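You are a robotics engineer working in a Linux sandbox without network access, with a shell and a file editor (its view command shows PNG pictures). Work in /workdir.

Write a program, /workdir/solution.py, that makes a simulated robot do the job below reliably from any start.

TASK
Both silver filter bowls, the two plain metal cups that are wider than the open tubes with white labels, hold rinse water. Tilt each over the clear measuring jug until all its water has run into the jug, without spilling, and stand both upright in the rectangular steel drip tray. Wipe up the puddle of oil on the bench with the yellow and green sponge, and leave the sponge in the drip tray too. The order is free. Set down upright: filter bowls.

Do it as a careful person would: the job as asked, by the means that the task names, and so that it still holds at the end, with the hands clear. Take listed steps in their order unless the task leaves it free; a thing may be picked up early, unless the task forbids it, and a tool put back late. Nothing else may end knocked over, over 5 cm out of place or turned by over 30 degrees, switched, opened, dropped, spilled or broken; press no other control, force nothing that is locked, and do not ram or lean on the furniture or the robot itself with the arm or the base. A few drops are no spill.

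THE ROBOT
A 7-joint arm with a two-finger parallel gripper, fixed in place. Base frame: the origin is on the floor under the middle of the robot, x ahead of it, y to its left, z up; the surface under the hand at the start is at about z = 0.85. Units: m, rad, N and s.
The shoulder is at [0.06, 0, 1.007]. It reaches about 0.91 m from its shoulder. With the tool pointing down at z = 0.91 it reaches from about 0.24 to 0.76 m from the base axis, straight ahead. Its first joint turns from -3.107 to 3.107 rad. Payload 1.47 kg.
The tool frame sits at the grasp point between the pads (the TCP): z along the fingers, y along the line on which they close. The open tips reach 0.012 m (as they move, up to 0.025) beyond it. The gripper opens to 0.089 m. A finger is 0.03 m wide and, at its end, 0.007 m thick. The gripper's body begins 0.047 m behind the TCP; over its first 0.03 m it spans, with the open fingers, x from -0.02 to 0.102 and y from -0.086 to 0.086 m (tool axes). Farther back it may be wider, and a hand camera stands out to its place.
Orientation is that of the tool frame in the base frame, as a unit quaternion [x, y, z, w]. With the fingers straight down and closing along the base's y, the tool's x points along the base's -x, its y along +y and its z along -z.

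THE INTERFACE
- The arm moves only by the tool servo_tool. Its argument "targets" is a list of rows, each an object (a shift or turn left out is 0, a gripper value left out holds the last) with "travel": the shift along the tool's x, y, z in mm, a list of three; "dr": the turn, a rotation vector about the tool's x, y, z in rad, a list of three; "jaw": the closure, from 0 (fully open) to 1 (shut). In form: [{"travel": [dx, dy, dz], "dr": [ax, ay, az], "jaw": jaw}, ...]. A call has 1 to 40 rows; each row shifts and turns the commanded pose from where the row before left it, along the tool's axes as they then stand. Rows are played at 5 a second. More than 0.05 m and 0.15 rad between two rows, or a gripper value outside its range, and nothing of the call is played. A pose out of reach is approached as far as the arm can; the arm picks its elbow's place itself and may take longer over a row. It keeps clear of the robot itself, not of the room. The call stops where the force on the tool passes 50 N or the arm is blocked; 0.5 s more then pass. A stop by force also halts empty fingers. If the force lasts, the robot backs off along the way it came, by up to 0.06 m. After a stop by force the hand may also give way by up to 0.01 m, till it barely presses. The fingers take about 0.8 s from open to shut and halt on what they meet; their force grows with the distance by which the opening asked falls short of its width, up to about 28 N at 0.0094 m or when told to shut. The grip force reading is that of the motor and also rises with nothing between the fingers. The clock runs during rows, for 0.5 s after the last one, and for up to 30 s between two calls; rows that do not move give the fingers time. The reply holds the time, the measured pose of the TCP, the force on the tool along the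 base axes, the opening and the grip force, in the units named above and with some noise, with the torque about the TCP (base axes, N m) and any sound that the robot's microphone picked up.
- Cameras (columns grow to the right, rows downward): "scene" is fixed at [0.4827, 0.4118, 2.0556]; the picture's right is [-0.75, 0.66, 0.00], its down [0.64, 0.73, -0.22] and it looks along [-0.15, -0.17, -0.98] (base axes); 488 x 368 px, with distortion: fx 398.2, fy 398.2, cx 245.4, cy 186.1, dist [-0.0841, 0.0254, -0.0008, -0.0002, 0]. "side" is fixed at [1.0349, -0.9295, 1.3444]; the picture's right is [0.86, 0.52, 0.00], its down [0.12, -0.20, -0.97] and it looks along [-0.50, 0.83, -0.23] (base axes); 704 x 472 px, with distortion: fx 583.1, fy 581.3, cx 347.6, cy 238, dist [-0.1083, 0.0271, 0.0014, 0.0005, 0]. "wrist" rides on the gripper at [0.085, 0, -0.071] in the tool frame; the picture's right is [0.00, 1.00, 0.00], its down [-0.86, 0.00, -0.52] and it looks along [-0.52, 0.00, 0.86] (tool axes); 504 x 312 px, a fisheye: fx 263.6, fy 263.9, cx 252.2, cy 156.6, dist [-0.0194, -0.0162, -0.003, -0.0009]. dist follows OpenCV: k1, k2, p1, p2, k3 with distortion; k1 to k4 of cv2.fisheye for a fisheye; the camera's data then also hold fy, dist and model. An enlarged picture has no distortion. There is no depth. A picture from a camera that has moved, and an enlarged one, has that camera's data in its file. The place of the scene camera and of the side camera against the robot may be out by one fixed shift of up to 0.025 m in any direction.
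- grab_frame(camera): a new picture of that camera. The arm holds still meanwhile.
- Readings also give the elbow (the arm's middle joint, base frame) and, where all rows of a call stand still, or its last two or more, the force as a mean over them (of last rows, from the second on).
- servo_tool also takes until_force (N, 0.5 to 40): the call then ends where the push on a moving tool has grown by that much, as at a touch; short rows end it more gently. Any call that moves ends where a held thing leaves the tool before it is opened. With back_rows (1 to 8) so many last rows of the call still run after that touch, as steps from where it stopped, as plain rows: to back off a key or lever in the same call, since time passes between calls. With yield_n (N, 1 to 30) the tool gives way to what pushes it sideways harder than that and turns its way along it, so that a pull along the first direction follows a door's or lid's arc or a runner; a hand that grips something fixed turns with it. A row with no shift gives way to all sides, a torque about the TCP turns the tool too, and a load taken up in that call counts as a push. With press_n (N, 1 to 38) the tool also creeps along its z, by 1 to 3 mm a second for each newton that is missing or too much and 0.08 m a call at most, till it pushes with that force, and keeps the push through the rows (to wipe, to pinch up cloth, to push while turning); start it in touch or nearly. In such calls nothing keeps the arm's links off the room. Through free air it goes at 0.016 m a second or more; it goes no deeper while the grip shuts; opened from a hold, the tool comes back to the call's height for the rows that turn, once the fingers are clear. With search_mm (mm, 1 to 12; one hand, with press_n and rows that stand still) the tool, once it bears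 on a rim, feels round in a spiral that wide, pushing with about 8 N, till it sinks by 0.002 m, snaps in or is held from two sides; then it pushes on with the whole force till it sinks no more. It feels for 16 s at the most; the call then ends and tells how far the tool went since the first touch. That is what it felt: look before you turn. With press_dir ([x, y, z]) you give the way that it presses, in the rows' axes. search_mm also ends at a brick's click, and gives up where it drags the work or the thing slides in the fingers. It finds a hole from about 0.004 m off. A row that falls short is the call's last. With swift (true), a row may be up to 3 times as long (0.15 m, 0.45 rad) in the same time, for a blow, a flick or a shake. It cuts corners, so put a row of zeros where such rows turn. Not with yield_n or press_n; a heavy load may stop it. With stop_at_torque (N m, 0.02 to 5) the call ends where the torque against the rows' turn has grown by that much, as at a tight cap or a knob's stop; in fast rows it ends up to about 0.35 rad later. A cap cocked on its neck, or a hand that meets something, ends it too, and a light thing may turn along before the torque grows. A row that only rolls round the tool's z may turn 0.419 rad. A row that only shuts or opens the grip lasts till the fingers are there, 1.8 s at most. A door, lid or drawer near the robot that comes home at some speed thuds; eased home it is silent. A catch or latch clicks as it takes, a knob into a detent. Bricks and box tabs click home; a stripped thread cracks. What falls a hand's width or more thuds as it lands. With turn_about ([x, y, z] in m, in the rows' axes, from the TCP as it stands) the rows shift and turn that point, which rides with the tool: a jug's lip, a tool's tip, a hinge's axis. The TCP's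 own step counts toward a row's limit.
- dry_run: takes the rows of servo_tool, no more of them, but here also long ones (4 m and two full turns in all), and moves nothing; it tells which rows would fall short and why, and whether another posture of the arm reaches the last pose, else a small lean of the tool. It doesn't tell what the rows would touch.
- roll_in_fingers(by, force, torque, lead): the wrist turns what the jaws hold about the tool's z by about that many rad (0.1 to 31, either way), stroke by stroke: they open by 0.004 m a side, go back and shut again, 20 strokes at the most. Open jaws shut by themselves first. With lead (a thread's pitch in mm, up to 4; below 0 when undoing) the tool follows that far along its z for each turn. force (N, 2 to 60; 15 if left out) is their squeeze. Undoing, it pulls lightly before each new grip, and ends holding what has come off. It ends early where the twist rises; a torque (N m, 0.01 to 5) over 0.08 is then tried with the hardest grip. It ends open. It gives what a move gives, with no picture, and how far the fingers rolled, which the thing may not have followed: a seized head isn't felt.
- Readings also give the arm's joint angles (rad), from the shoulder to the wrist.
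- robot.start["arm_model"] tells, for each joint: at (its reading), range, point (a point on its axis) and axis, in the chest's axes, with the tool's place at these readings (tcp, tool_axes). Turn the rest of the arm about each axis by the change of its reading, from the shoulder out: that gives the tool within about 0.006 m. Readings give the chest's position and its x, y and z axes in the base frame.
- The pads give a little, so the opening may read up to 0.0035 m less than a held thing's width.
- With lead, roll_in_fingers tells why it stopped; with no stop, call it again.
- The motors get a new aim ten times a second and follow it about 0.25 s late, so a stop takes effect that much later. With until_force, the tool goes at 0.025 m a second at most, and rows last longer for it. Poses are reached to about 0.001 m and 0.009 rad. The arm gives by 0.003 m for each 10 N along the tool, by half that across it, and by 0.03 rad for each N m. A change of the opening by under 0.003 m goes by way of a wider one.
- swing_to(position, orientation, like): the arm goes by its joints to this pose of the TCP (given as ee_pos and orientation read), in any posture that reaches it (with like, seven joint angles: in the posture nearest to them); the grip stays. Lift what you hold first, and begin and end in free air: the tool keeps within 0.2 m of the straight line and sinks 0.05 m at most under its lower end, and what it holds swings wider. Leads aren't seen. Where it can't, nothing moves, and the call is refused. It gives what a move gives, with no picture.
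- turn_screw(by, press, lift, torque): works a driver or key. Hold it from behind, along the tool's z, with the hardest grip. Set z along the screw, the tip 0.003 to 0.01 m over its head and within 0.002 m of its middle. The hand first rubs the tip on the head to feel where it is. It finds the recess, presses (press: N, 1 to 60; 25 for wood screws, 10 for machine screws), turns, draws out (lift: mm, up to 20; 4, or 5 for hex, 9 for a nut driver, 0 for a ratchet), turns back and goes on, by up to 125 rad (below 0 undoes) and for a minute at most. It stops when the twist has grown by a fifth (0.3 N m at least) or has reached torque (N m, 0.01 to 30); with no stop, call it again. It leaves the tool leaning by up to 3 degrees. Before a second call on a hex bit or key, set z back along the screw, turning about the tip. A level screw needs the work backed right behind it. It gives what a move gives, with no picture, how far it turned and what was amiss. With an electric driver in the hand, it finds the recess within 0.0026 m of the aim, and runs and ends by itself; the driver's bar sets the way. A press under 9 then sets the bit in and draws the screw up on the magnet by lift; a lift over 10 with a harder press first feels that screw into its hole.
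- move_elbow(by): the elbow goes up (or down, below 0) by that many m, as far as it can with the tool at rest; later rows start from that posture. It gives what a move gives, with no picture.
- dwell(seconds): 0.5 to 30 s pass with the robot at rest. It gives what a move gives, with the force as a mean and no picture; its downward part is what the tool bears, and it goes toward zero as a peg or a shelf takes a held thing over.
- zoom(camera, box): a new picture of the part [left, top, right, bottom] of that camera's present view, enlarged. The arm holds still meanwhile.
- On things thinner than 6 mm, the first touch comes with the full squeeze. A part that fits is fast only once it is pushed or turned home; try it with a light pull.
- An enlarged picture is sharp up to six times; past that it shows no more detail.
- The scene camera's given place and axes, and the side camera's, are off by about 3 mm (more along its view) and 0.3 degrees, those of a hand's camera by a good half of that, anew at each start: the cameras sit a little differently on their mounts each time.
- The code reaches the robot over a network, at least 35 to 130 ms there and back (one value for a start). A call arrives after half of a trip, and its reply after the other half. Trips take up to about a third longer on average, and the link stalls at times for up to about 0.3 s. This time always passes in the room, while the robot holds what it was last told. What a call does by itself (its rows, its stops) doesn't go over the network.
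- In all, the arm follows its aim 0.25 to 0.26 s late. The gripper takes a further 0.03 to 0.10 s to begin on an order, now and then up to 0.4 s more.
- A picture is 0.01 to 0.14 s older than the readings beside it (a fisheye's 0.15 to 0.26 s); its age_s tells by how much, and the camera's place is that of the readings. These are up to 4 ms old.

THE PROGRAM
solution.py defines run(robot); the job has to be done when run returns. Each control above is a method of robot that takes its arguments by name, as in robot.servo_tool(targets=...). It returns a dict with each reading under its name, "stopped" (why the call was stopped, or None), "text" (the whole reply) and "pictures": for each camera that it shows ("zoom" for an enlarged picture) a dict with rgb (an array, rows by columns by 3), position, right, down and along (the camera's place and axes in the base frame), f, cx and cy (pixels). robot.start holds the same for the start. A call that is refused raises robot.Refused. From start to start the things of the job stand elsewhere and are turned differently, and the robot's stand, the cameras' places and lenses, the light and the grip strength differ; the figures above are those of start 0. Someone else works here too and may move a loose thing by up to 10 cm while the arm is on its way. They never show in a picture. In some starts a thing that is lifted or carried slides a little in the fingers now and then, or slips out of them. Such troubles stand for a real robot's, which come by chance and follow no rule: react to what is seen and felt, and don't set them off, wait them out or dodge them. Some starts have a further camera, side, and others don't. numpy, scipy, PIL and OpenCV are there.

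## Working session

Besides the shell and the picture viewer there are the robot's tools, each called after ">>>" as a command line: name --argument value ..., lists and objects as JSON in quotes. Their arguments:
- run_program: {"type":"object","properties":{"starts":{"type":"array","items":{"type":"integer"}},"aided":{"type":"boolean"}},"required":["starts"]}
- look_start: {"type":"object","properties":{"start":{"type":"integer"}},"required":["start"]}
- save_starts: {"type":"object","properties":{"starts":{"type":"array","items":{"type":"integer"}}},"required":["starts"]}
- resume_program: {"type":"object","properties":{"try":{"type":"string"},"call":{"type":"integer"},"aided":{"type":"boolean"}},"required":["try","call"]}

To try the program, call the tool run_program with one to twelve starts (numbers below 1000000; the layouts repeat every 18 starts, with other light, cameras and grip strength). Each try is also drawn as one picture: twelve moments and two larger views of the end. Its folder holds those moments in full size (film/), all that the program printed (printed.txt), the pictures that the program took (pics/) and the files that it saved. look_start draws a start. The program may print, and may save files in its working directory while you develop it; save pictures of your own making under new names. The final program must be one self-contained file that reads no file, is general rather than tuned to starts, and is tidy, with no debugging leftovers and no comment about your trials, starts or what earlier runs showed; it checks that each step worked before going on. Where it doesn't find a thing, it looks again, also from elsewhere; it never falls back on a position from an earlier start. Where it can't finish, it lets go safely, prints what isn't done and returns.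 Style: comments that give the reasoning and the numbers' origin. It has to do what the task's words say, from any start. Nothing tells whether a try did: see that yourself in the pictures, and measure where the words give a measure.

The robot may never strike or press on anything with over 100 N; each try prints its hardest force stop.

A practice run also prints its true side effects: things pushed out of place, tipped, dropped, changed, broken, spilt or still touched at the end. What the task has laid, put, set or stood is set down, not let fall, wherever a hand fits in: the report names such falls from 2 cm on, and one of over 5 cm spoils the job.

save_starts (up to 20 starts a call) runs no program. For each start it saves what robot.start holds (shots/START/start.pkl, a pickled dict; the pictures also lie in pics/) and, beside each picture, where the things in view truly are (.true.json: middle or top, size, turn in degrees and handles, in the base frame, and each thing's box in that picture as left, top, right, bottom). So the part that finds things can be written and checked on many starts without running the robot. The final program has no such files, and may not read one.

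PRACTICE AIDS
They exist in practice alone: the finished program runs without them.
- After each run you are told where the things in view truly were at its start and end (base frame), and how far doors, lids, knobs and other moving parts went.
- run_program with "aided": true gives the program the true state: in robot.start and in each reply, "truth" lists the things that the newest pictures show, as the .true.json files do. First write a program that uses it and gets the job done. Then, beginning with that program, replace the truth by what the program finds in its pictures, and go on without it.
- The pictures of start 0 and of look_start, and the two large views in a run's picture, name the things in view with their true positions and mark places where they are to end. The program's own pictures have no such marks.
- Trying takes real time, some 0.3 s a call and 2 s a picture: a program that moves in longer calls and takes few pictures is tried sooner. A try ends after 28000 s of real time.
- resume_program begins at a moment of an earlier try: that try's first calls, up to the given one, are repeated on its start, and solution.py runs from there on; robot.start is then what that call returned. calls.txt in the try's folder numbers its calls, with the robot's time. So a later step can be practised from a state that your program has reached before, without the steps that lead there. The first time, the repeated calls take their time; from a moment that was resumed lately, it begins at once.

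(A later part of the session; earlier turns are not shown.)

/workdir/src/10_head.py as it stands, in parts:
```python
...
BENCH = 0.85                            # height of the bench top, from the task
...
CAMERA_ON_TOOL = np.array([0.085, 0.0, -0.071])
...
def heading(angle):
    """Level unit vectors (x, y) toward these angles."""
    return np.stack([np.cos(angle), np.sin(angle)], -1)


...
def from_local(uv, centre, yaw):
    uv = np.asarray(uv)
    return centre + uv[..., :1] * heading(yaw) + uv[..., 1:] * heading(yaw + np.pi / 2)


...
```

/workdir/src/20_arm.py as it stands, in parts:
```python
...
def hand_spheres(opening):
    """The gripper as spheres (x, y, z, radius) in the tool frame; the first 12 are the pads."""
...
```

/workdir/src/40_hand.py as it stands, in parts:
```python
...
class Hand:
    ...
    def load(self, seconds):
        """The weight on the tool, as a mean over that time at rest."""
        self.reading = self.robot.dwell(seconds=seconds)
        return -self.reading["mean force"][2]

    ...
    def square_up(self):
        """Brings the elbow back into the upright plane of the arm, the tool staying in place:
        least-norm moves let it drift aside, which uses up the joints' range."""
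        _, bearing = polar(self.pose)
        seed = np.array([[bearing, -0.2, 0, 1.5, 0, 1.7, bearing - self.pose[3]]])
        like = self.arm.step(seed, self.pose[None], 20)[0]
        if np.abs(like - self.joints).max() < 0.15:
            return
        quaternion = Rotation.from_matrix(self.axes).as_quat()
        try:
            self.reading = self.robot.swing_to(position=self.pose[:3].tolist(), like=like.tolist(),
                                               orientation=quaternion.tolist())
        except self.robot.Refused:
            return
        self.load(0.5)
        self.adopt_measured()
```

>>> run_program --starts '[18,19,20,21,22,23,24,25,26]' --aided true

```text
start 18: the program ran to its end; ended at 32 s after 25 calls; force stops 0; side effects: sponge was laid on the spill, not wiped over it; picture: runs/008_start18/film.png
truly, at the start (base frame, m): filter bowl middle [0.285, 0.412, 0.91], turned 42.0 degrees; measuring jug middle [0.354, 0.184, 0.922], turned 48.0 degrees; drip tray top [0.578, -0.066, 0.854], turned 45.0 degrees; filter bowl middle [0.073, 0.368, 0.91], turned -14.0 degrees; sponge middle [0.52, 0.481, 0.866]
truly, at the end (base frame, m): filter bowl middle [0.285, 0.412, 0.91], turned 42.0 degrees; measuring jug middle [0.354, 0.184, 0.922], turned 48.0 degrees; drip tray top [0.578, -0.066, 0.854], turned 45.0 degrees; filter bowl middle [0.073, 0.368, 0.91], turned -14.0 degrees; sponge middle [0.52, 0.481, 0.866]; drip tray middle [0.578, -0.066, 0.875], turned 45.0 degrees; filter housing middle [0.7, 0.227, 0.995], turned -41.0 degrees
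[ 0.363 -0.314 -0.014  1.574  0.     1.705  0.002]
cost [inf] None [ 0.761 -0.449  0.41   1.679  0.227  1.623 -0.204]
[-0.468 -0.18  -0.62   1.346 -0.112  1.946  0.099]

start 19: the program ran to its end; ended at 33 s after 25 calls; force stops 0; side effects: sponge was laid on the spill, not wiped over it; picture: runs/008_start19/film.png
truly, at the start (base frame, m): filter bowl middle [0.328, 0.194, 0.91], turned -54.0 degrees; measuring jug middle [0.531, 0.048, 0.922], turned -154.0 degrees; drip tray top [0.723, -0.181, 0.854], turned 141.0 degrees; filter bowl middle [0.233, 0.312, 0.91], turned -54.0 degrees; sponge middle [0.462, 0.488, 0.866]
truly, at the end (base frame, m): filter bowl middle [0.328, 0.194, 0.91], turned -54.0 degrees; measuring jug middle [0.531, 0.048, 0.922], turned -154.0 degrees; drip tray top [0.723, -0.181, 0.854], turned 141.0 degrees; filter bowl middle [0.233, 0.312, 0.91], turned -54.0 degrees; sponge middle [0.462, 0.488, 0.866]; filter housing middle [0.7, 0.227, 0.995], turned -41.0 degrees; metal sleeve middle [0.795, 0.039, 0.905], turned -33.0 degrees; drip tray middle [0.723, -0.181, 0.875], turned 141.0 degrees
[ 0.339 -0.316  0.007  1.578  0.002  1.703 -0.003]
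cost [inf] None [ 0.737 -0.447  0.417  1.663  0.244  1.628 -0.208]
[-0.487 -0.18  -0.592  1.356 -0.112  1.934  0.117]

start 20: the program ran to its end; ended at 35 s after 25 calls; force stops 0; side effects: sponge was laid on the spill, not wiped over it; picture: runs/008_start20/film.png
truly, at the start (base frame, m): filter bowl middle [0.438, 0.179, 0.91], turned 115.0 degrees; measuring jug middle [0.505, 0.067, 0.922], turned 45.0 degrees; drip tray top [0.668, -0.14, 0.854], turned -67.0 degrees; filter bowl middle [0.325, 0.246, 0.91], turned 161.0 degrees; sponge middle [0.318, 0.419, 0.866]
truly, at the end (base frame, m): filter bowl middle [0.438, 0.179, 0.91], turned 115.0 degrees; measuring jug middle [0.505, 0.067, 0.922], turned 45.0 degrees; drip tray top [0.668, -0.14, 0.854], turned -67.0 degrees; filter bowl middle [0.325, 0.246, 0.91], turned 161.0 degrees; sponge middle [0.318, 0.419, 0.866]; filter housing middle [0.735, 0.191, 0.995], turned -41.0 degrees; drip tray middle [0.668, -0.14, 0.875], turned -67.0 degrees; metal sleeve middle [0.831, 0.004, 0.905], turned -33.0 degrees
cost [inf] None [-0.611 -0.431  0.623  1.564  0.312  1.756 -0.278]
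[ 0.333 -0.314  0.01   1.576  0.002  1.707 -0.003]
cost [inf] None [ 0.733 -0.457  0.417  1.679  0.246  1.621 -0.213]
cost [inf] None [ 0.829 -0.878  0.293  2.225  0.497  1.021 -0.379]
[-0.466 -0.182 -0.623  1.36  -0.11   1.934  0.103]

start 21: the program ran to its end; ended at 32 s after 25 calls; force stops 0; side effects: sponge was laid on the spill, not wiped over it; picture: runs/008_start21/film.png
truly, at the start (base frame, m): filter bowl middle [0.406, 0.225, 0.91], turned 138.0 degrees; measuring jug middle [0.45, 0.04, 0.922], turned 23.0 degrees; drip tray top [0.665, -0.113, 0.854], turned -45.0 degrees; filter bowl middle [0.232, 0.344, 0.91], turned 41.0 degrees; sponge middle [0.258, 0.465, 0.866]
truly, at the end (base frame, m): filter bowl middle [0.406, 0.225, 0.91], turned 138.0 degrees; measuring jug middle [0.45, 0.04, 0.922], turned 23.0 degrees; drip tray top [0.665, -0.113, 0.854], turned -45.0 degrees; filter bowl middle [0.232, 0.344, 0.91], turned 41.0 degrees; sponge middle [0.258, 0.465, 0.866]; drip tray middle [0.665, -0.113, 0.875], turned -45.0 degrees; filter housing middle [0.735, 0.191, 0.995], turned -41.0 degrees
[ 0.34  -0.318  0.007  1.58   0.     1.702 -0.003]
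cost [inf] None [ 0.738 -0.443  0.419  1.669  0.241  1.623 -0.206]
cost [inf] None [ 0.838 -0.874  0.283  2.213  0.49   1.038 -0.377]
[-0.492 -0.173 -0.606  1.339 -0.108  1.939  0.089]

start 22: the program ran to its end; ended at 30 s after 23 calls; force stops 0; side effects: sponge was laid on the spill, not wiped over it; picture: runs/008_start22/film.png
truly, at the start (base frame, m): filter bowl middle [0.303, 0.116, 0.91], turned -51.0 degrees; measuring jug middle [0.559, 0.007, 0.922], turned 17.0 degrees; drip tray top [0.719, -0.245, 0.854], turned -43.0 degrees; filter bowl middle [0.182, 0.42, 0.91], turned 47.0 degrees; sponge middle [0.524, 0.461, 0.866]
truly, at the end (base frame, m): filter bowl middle [0.303, 0.116, 0.91], turned -51.0 degrees; measuring jug middle [0.559, 0.007, 0.922], turned 17.0 degrees; drip tray top [0.719, -0.245, 0.854], turned -43.0 degrees; filter bowl middle [0.182, 0.42, 0.91], turned 47.0 degrees; sponge middle [0.524, 0.461, 0.866]; filter housing middle [0.7, 0.227, 0.995], turned -41.0 degrees; metal sleeve middle [0.795, 0.039, 0.905], turned -33.0 degrees; drip tray middle [0.719, -0.245, 0.875], turned -43.0 degrees
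[ 0.394 -0.323 -0.035  1.588 -0.007  1.696  0.007]
cost [inf] None [ 0.831 -0.436  0.37   1.674  0.204  1.614 -0.175]
[-0.393 -0.194 -0.672  1.356 -0.126  1.932  0.117]

start 23: the program ran to its end; ended at 35 s after 25 calls; force stops 0; side effects: sponge was laid on the spill, not wiped over it; picture: runs/008_start23/film.png
truly, at the start (base frame, m): filter bowl middle [0.254, 0.219, 0.91], turned -89.0 degrees; measuring jug middle [0.443, 0.029, 0.922], turned 44.0 degrees; drip tray top [0.695, -0.261, 0.854], turned 120.0 degrees; filter bowl middle [0.138, 0.303, 0.91], turned -28.0 degrees; sponge middle [0.587, 0.309, 0.866]
truly, at the end (base frame, m): filter bowl middle [0.254, 0.219, 0.91], turned -89.0 degrees; measuring jug middle [0.443, 0.029, 0.922], turned 44.0 degrees; drip tray top [0.695, -0.261, 0.854], turned 120.0 degrees; filter bowl middle [0.138, 0.303, 0.91], turned -28.0 degrees; sponge middle [0.587, 0.309, 0.866]; filter housing middle [0.7, 0.156, 0.995], turned -41.0 degrees
cost [inf] None [-0.506 -0.405  0.569  1.567  0.265  1.74  -0.237]
[ 0.337 -0.316  0.01   1.578  0.003  1.703  0.   ]
cost [inf] None [ 0.733 -0.442  0.417  1.658  0.244  1.634 -0.211]
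cost [inf] None [ 0.834 -0.874  0.286  2.225  0.501  1.025 -0.387]
[-0.468 -0.188 -0.616  1.361 -0.11   1.929  0.11 ]

start 24: the program ran to its end; ended at 28 s after 23 calls; force stops 0; side effects: sponge was laid on the spill, not wiped over it; picture: runs/008_start24/film.png
truly, at the start (base frame, m): filter bowl middle [0.414, 0.123, 0.91], turned -161.0 degrees; measuring jug middle [0.557, -0.022, 0.922], turned 61.0 degrees; drip tray top [0.754, -0.213, 0.854], turned -134.0 degrees; filter bowl middle [0.331, 0.308, 0.91], turned 23.0 degrees; sponge middle [0.53, 0.406, 0.866]
truly, at the end (base frame, m): filter bowl middle [0.414, 0.123, 0.91], turned -161.0 degrees; measuring jug middle [0.557, -0.022, 0.922], turned 61.0 degrees; drip tray top [0.754, -0.213, 0.854], turned -134.0 degrees; filter bowl middle [0.331, 0.308, 0.91], turned 23.0 degrees; sponge middle [0.53, 0.406, 0.866]; filter housing middle [0.771, 0.156, 0.995], turned -41.0 degrees; drip tray middle [0.754, -0.213, 0.875], turned -134.0 degrees; metal sleeve middle [0.866, -0.031, 0.905], turned -33.0 degrees
[ 0.417 -0.312 -0.047  1.576 -0.019  1.705  0.017]
cost [inf] None [ 0.843 -0.426  0.354  1.667  0.197  1.614 -0.173]
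[-0.367 -0.183 -0.703  1.342 -0.12   1.934  0.117]

start 25: the program ran to its end; ended at 34 s after 25 calls; force stops 0; side effects: sponge was laid on the spill, not wiped over it; picture: runs/008_start25/film.png
truly, at the start (base frame, m): filter bowl middle [0.376, 0.12, 0.91], turned -25.0 degrees; measuring jug middle [0.541, 0.032, 0.922], turned 45.0 degrees; drip tray top [0.754, -0.226, 0.854], turned 155.0 degrees; filter bowl middle [0.269, 0.269, 0.91], turned -174.0 degrees; sponge middle [0.541, 0.411, 0.866]
truly, at the end (base frame, m): filter bowl middle [0.376, 0.12, 0.91], turned -25.0 degrees; measuring jug middle [0.541, 0.032, 0.922], turned 45.0 degrees; drip tray top [0.754, -0.226, 0.854], turned 155.0 degrees; filter bowl middle [0.269, 0.269, 0.91], turned -174.0 degrees; sponge middle [0.541, 0.411, 0.866]; filter housing middle [0.771, 0.156, 0.995], turned -41.0 degrees; metal sleeve middle [0.866, -0.032, 0.905], turned -33.0 degrees; drip tray middle [0.754, -0.226, 0.875], turned 155.0 degrees
cost [inf] None [-0.796 -0.492  0.702  1.552  0.4    1.798 -0.358]
[ 0.337 -0.314  0.007  1.578  0.003  1.703 -0.009]
cost [inf] None [ 0.735 -0.45   0.417  1.669  0.243  1.625 -0.211]
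cost [inf] None [ 0.831 -0.864  0.29   2.217  0.494  1.025 -0.379]
[-0.471 -0.197 -0.606  1.372 -0.122  1.93   0.112]

start 26: the program ran to its end; ended at 32 s after 23 calls; force stops 0; side effects: sponge was laid on the spill, not wiped over it; picture: runs/008_start26/film.png
truly, at the start (base frame, m): filter bowl middle [0.383, 0.153, 0.91], turned -77.0 degrees; measuring jug middle [0.505, 0.067, 0.922], turned 45.0 degrees; drip tray top [0.666, -0.147, 0.854], turned 141.0 degrees; filter bowl middle [0.26, 0.224, 0.91], turned 59.0 degrees; sponge middle [0.532, 0.474, 0.866]
truly, at the end (base frame, m): filter bowl middle [0.383, 0.153, 0.91], turned -77.0 degrees; measuring jug middle [0.505, 0.067, 0.922], turned 45.0 degrees; drip tray top [0.666, -0.147, 0.854], turned 141.0 degrees; filter bowl middle [0.26, 0.224, 0.91], turned 59.0 degrees; sponge middle [0.532, 0.474, 0.866]; filter housing middle [0.735, 0.191, 0.995], turned -41.0 degrees; drip tray middle [0.666, -0.147, 0.875], turned 141.0 degrees; metal sleeve middle [0.831, 0.004, 0.905], turned -33.0 degrees
[ 0.415 -0.316 -0.047  1.576 -0.017  1.703  0.021]
cost [inf] None [ 0.845 -0.435  0.356  1.67   0.197  1.618 -0.173]
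[-0.372 -0.204 -0.684  1.367 -0.136  1.932  0.122]
```

```bash
cd /workdir/dev; python3 - <<'E'
import pickle,cv2,numpy as np
d=pickle.load(open('../runs/008_start20/data.pkl','rb'))
ims=[cv2.resize(p['rgb'],(440,272),interpolation=cv2.INTER_AREA) for p in d['wrist']]
top=np.vstack([np.hstack(ims[:4]),np.hstack(ims[4:])])
rows=[]
for k in ('scene','close'):
    r=[]
    for s in (19,20,22,23):
        d=pickle.load(open(f'../runs/008_start{s}/data.pkl','rb'))
        im=d['scene'][0]['rgb'] if k=='scene' else d['close'][2]['rgb'][40:420]
        r.append(cv2.resize(im,(440,332),interpolation=cv2.INTER_AREA))
    rows.append(np.hstack(r))
cv2.imwrite('m.png',np.vstack([top]+rows)[:,:,::-1])
E
```

```text
(no output)
```

View /workdir/dev/m.png

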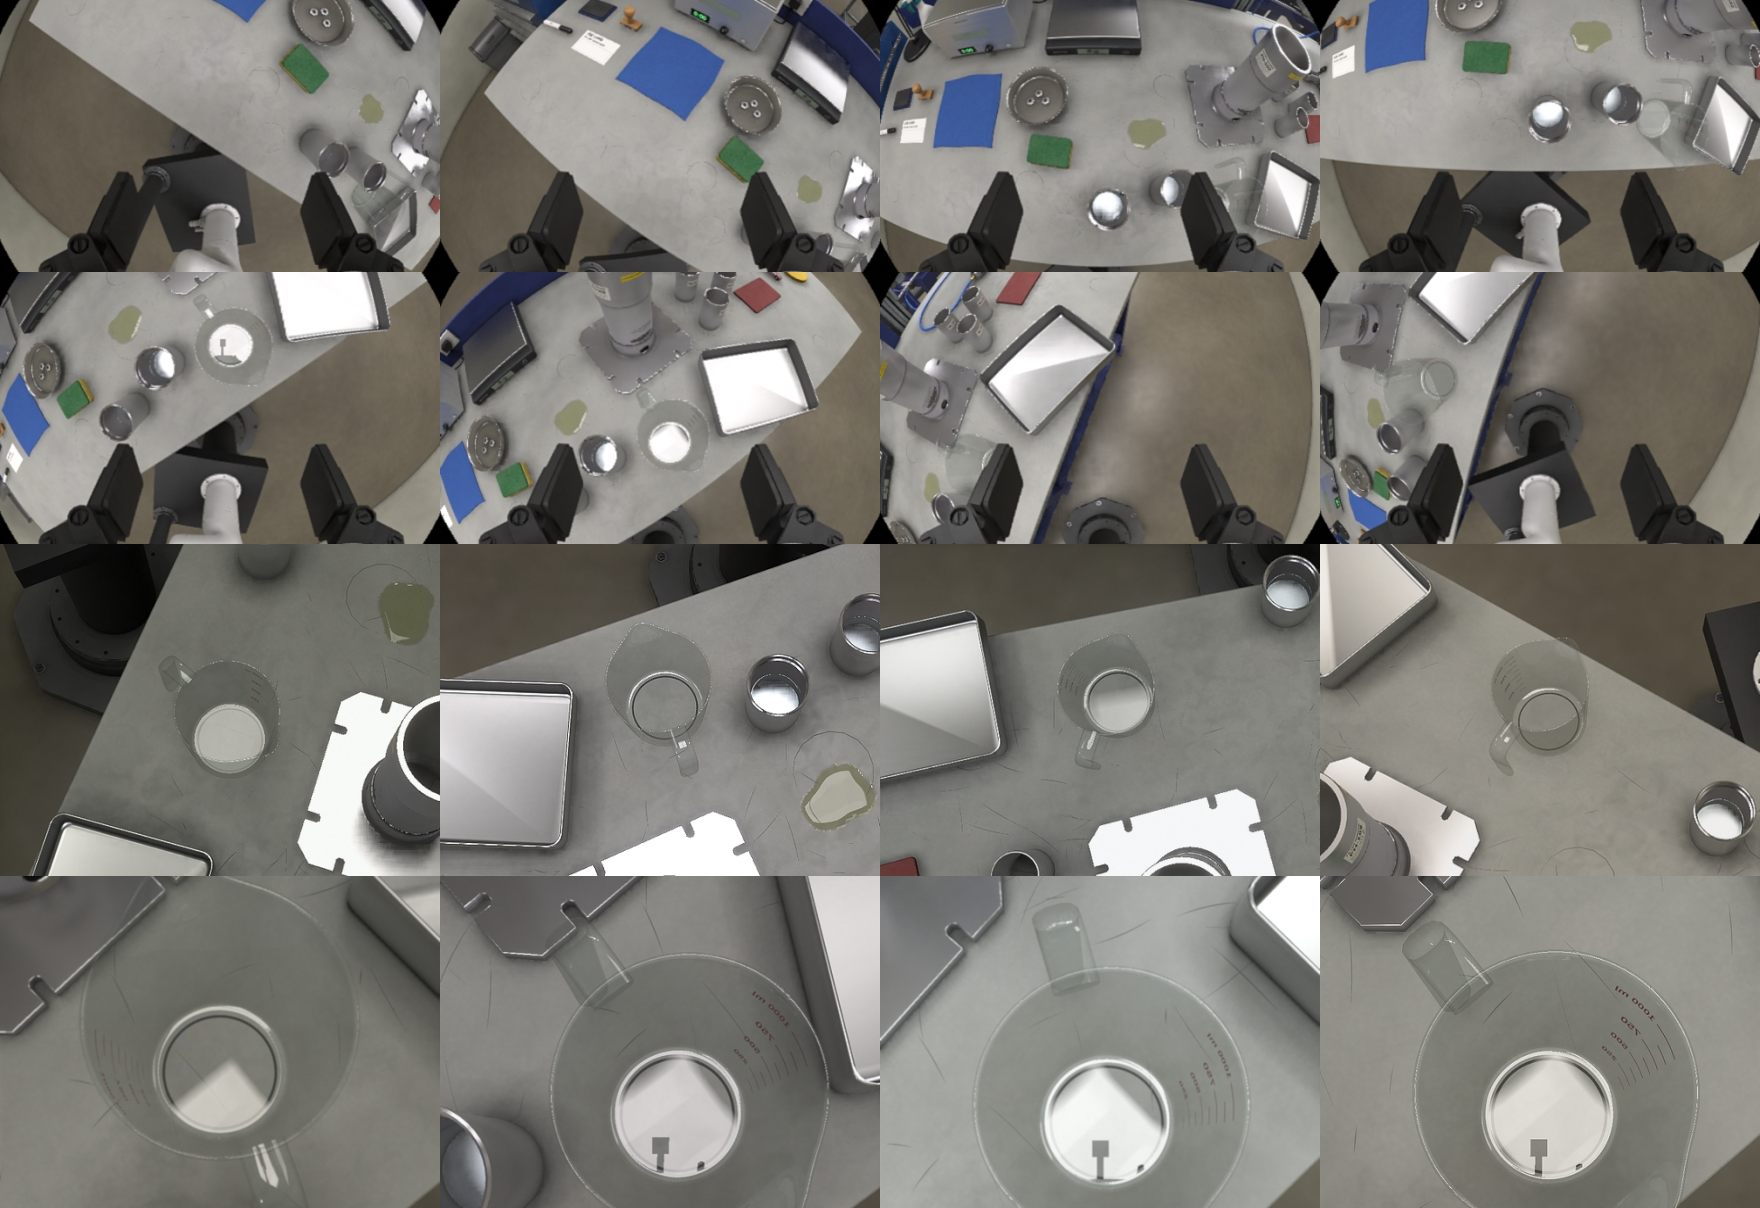

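```bash
cd /workdir/src; cat > 30_eyes.py <<'E'
# ---------------------------------------------------------------- pictures

class View:
    """A picture with its camera, and a mask of the pixels that show the room."""

    def __init__(self, picture):
        self.picture, self.place = picture, np.array(picture["position"])
        self.axes = np.array([picture[k] for k in ("right", "down", "along")])
        self.rgb = picture["rgb"].astype(np.float32)
        self.free = np.zeros(self.rgb.shape[:2], np.uint8)
        self.free[2:-2, 2:-2] = 1
        if picture.get("model") == "fisheye":       # its corners are black
            rows, columns = np.indices(self.free.shape)
            self.free[np.hypot(columns - picture["cx"], rows - picture["cy"]) > picture["f"]] = 0

    def pixels(self, points):
        """Where points (base frame) show in the picture; far outside it if they don't."""
        p = self.picture
        x, y, z = np.moveaxis((points - self.place) @ self.axes.T, -1, 0)
        k = p.get("dist")
        if p.get("model") == "fisheye":
            radius = np.hypot(x, y) + 1e-9
            angle = np.arctan2(radius, z)
            scale = angle * np.polyval([*k[::-1], 1], angle ** 2) / radius
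            u, v, ahead = x * scale, y * scale, angle < 1.3
        else:
            u, v = x / np.maximum(z, 1e-3), y / np.maximum(z, 1e-3)
            r2 = u * u + v * v
            ahead = (z > 1e-3) & (r2 < 3)
            if k is not None:
                scale = np.polyval([k[4], k[1], k[0], 1], r2)
                u, v = (u * scale + 2 * k[2] * u * v + k[3] * (r2 + 2 * u * u),
                        v * scale + 2 * k[3] * u * v + k[2] * (r2 + 2 * v * v))
        uv = np.stack([p["f"] * u + p["cx"], p.get("fy", p["f"]) * v + p["cy"]], -1)
        return np.where(ahead[..., None], uv, -1e4).astype(np.float32)

    def hide(self, centres, radii):
        """Masks what these spheres cover."""
        rim = np.stack([np.cos(np.arange(12) * np.pi / 6), np.sin(np.arange(12) * np.pi / 6)], 1)
        for centre, radius in zip(centres, radii):
            across = np.linalg.svd((centre - self.place)[None])[2][1:]
            uv = self.pixels(centre + radius * rim @ across)
            uv = uv[uv[:, 0] > -1e3]
            if len(uv) > 2:
                cv2.fillConvexPoly(self.free, cv2.convexHull(uv.round().astype(np.int32)), 0)

    def plane(self, grid, z):
        """The picture as it falls on the level plane z, and where that is seen."""
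        uv = self.pixels(np.dstack([grid.xy, np.full(grid.xy.shape[:2], z)]))
        # Smoothed first where a cell spans several pixels, lest fine lines break up.
        span = grid.cell * self.picture["f"] / max(self.place[2] - z, 0.05)
        rgb = cv2.GaussianBlur(self.rgb, (0, 0), 0.4 * span) if span > 1.5 else self.rgb
        image = cv2.remap(rgb, uv, None, cv2.INTER_LINEAR, borderMode=cv2.BORDER_REPLICATE)
        seen = cv2.remap(self.free, uv, None, cv2.INTER_NEAREST) > 0
        # Slanting rays smear a plane's picture too much: none under 30 degrees is used.
        steep = np.linalg.norm(grid.xy - self.place[:2], axis=-1) < 1.73 * (self.place[2] - z)
        return image, seen & steep


class Grid:
    """Square cells over a part of the bench; rows run along y and columns along x."""

    def __init__(self, centre, half, cell):
        steps = np.arange(-round(half / cell), round(half / cell) + 1) * cell
        self.cell = cell
        self.xy = np.dstack(np.meshgrid(centre[0] + steps, centre[1] + steps))


# ---------------------------------------------------------------- finding things by outline

def circle(radius, height):
    """An outline: its height, its points, and the angles of their normals."""
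    angles = np.linspace(0, 2 * np.pi, 48, endpoint=False)
    return height, radius * heading(angles), angles


def rectangle(half, height):
    """The straight parts of a rectangle with rounded corners."""
    points, normals = [], []
    for k in range(4):
        out, along = (half if k % 2 == 0 else half[::-1])
        for s in np.arange(0.006, along - 0.02, 0.012):
            points += [from_local([out, side * s], 0, k * np.pi / 2) for side in (-1, 1)]
            normals += [k * np.pi / 2] * 2
    return height, np.array(points), np.array(normals)


def edge_field(views, grid, z):
    """The views' edges on the plane z, summed as unit vectors of twice their angle, and the
    number of views that see each cell. Faint edges count nearly as much as strong ones, which
    the clear jug needs; grain points every way and cancels."""
    field = np.zeros(grid.xy.shape[:2], np.complex64)
    count = np.zeros(field.shape, np.float32)
    for view in views:
        image, seen = view.plane(grid, z)
        if seen.sum() < 100:
            continue
        grey = cv2.GaussianBlur(np.log(image.mean(-1) + 10), (0, 0), 0.7)
        slope = cv2.Sobel(grey, cv2.CV_32F, 1, 0) + 1j * cv2.Sobel(grey, cv2.CV_32F, 0, 1)
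        faint = max(2 * np.percentile(np.abs(slope[seen]), 30), 0.02)
        field += seen * slope ** 2 / (np.abs(slope) ** 2 + faint ** 2)
        count += seen
    return field, count


def outline_scores(fields, outlines, cell, yaw, pad, stride):
    """For places all over the grid but a border of pad cells: how far the outlines, turned by
    yaw, lie along edges, from 0 (no more than by chance) to 1."""
    total = weight = 0
    for (field, count), (_, points, normals) in zip(fields, outlines):
        shifts = np.round(from_local(points, 0, yaw) / cell).astype(int) + pad
        size = len(field) - 2 * pad
        for (column, row), normal in zip(shifts, normals):
            part = np.s_[row:row + size:stride, column:column + size:stride]
            total = total + (field[part] * np.complex64(np.exp(-2j * (normal + yaw)))).real
            weight = weight + count[part]
    return total, weight / sum(len(points) for _, points, _ in outlines), sum(len(points) for _, points, _ in outlines)
E
cd ../dev; cat > t1.py <<'E'
import pickle,time,sys
exec(''.join(open(f'/workdir/src/{f}.py').read() for f in('10_head','20_arm','30_eyes')))
def wview(p,opening=0.089):
    v=View(p)
    # tool frame from the camera's
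    C=np.array([[0,1,0],[-0.857,0,-0.515],[-0.515,0,0.857]]);R=v.axes.T@C;tcp=v.place-R@CAMERA_ON_TOOL
    s=hand_spheres(opening)[:18];v.hide(tcp+s[:,:3]@R.T,s[:,3]*1.5);return v
if __name__=='__main__':
  # radial edge profiles round the true things, per height
  import collections
  prof=collections.defaultdict(list)
  for s in range(18,27):
    d=pickle.load(open(f'../runs/008_start{s}/data.pkl','rb'));V=[wview(p) for p in d['wrist']]
    for t in d['truth']:
        n=t['name']
        if n not in('filter bowl','measuring jug','filter housing','metal sleeve','steel parts dish'): continue
        if sum(1 for k in prof[n] if k[0]==s)>=1: continue
        g=Grid(t['centre'][:2],0.1,0.001);rel=g.xy-t['centre'][:2];rho=np.linalg.norm(rel,axis=-1);ph=np.arctan2(rel[...,1],rel[...,0])
        M=[]
        for z in np.arange(0,0.3 if 'hous' in n else 0.16,0.004):
            f,c=edge_field(V,g,BENCH+z);e=(f*np.exp(-2j*ph)).real;b=np.round(rho*1000).astype(int).ravel()
            M.append((np.bincount(b,e.ravel())/np.maximum(np.bincount(b,c.ravel()),1))[:95])
        prof[n].append((s,np.array(M)))
  ims=[]
  for n,l in prof.items():
    M=np.mean([m for _,m in l],0);
    mx=(ndimage.maximum_filter(M,5)==M)&(M>0.3);print(n,len(l),[(int(j),int(i*4),round(float(M[i,j]),2)) for i,j in zip(*np.where(mx)) if j>15])
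E
time python3 t1.py; python3 - <<'E'
import pickle
d=pickle.load(open('/workdir/runs/008_start20/data.pkl','rb'))
print({(t['name'],tuple(t.get('size',()))) for t in d['truth']})
E
```

```text
filter bowl 9 [(36, 0, 0.55), (45, 0, 0.45), (32, 12, 0.5), (34, 120, 0.63)]
measuring jug 9 [(37, 0, 0.35), (48, 0, 0.3)]
filter housing 9 [(57, 24, 0.33), (53, 56, 0.35), (54, 200, 0.43), (30, 280, 0.38), (36, 284, 0.48), (48, 292, 0.67), (53, 296, 0.66)]
metal sleeve 6 [(32, 4, 0.44), (25, 112, 0.62)]
{('measuring jug', (0.173, 0.12, 0.145)), ('drip tray', (0.28, 0.2, 0.05)), ('drip tray', (0.274, 0.194)), ('filter bowl', (0.074, 0.072, 0.12)), ('filter housing', (0.228, 0.228, 0.29)), ('metal sleeve', (0.06, 0.058, 0.11)), ('sponge', ())}
real	0m57.695s
user	0m56.923s
sys	0m0.856s
```

```bash
cd /workdir/dev; cat > t2.py <<'E'
from t1 import *
rows=[]
for s in (19,20,22,25):
    d=pickle.load(open(f'../runs/008_start{s}/data.pkl','rb'));V=[wview(p) for p in d['wrist']]
    g=Grid((0.45,0.2),0.55,0.0025);L=[]
    for v in V:
        im,seen=v.plane(g,BENCH);l=np.log(im+4);l[~seen]=np.nan;L.append(l)
    L=np.array(L)
    import warnings;warnings.simplefilter('ignore')
    M=np.nanmedian(L,0)
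    ok=np.isfinite(M[...,0]);br=M.mean(-1);b=np.median(M[ok&(br>np.percentile(br[ok],55))],0)
    N=np.nan_to_num(M-b);yel=(N[...,0]+N[...,1])/2-N[...,2];red=N[...,0]-N[...,1]
    print(s,np.exp(b))
    rows.append(np.vstack([np.clip(np.exp(N)*150,0,255),np.clip(np.dstack([128+red*600,128+yel*300,128+N.mean(-1)*0]),0,255)]))
cv2.imwrite('m.png',np.hstack(rows)[:,:,::-1].astype(np.uint8))
E
python3 t2.py
```

```text
19 [154.82611 153.85149 145.58   ]
20 [162.99997 161.16496 156.84377]
22 [160.59169 162.84373 157.66019]
25 [158.12503 163.52296 160.15823]
```

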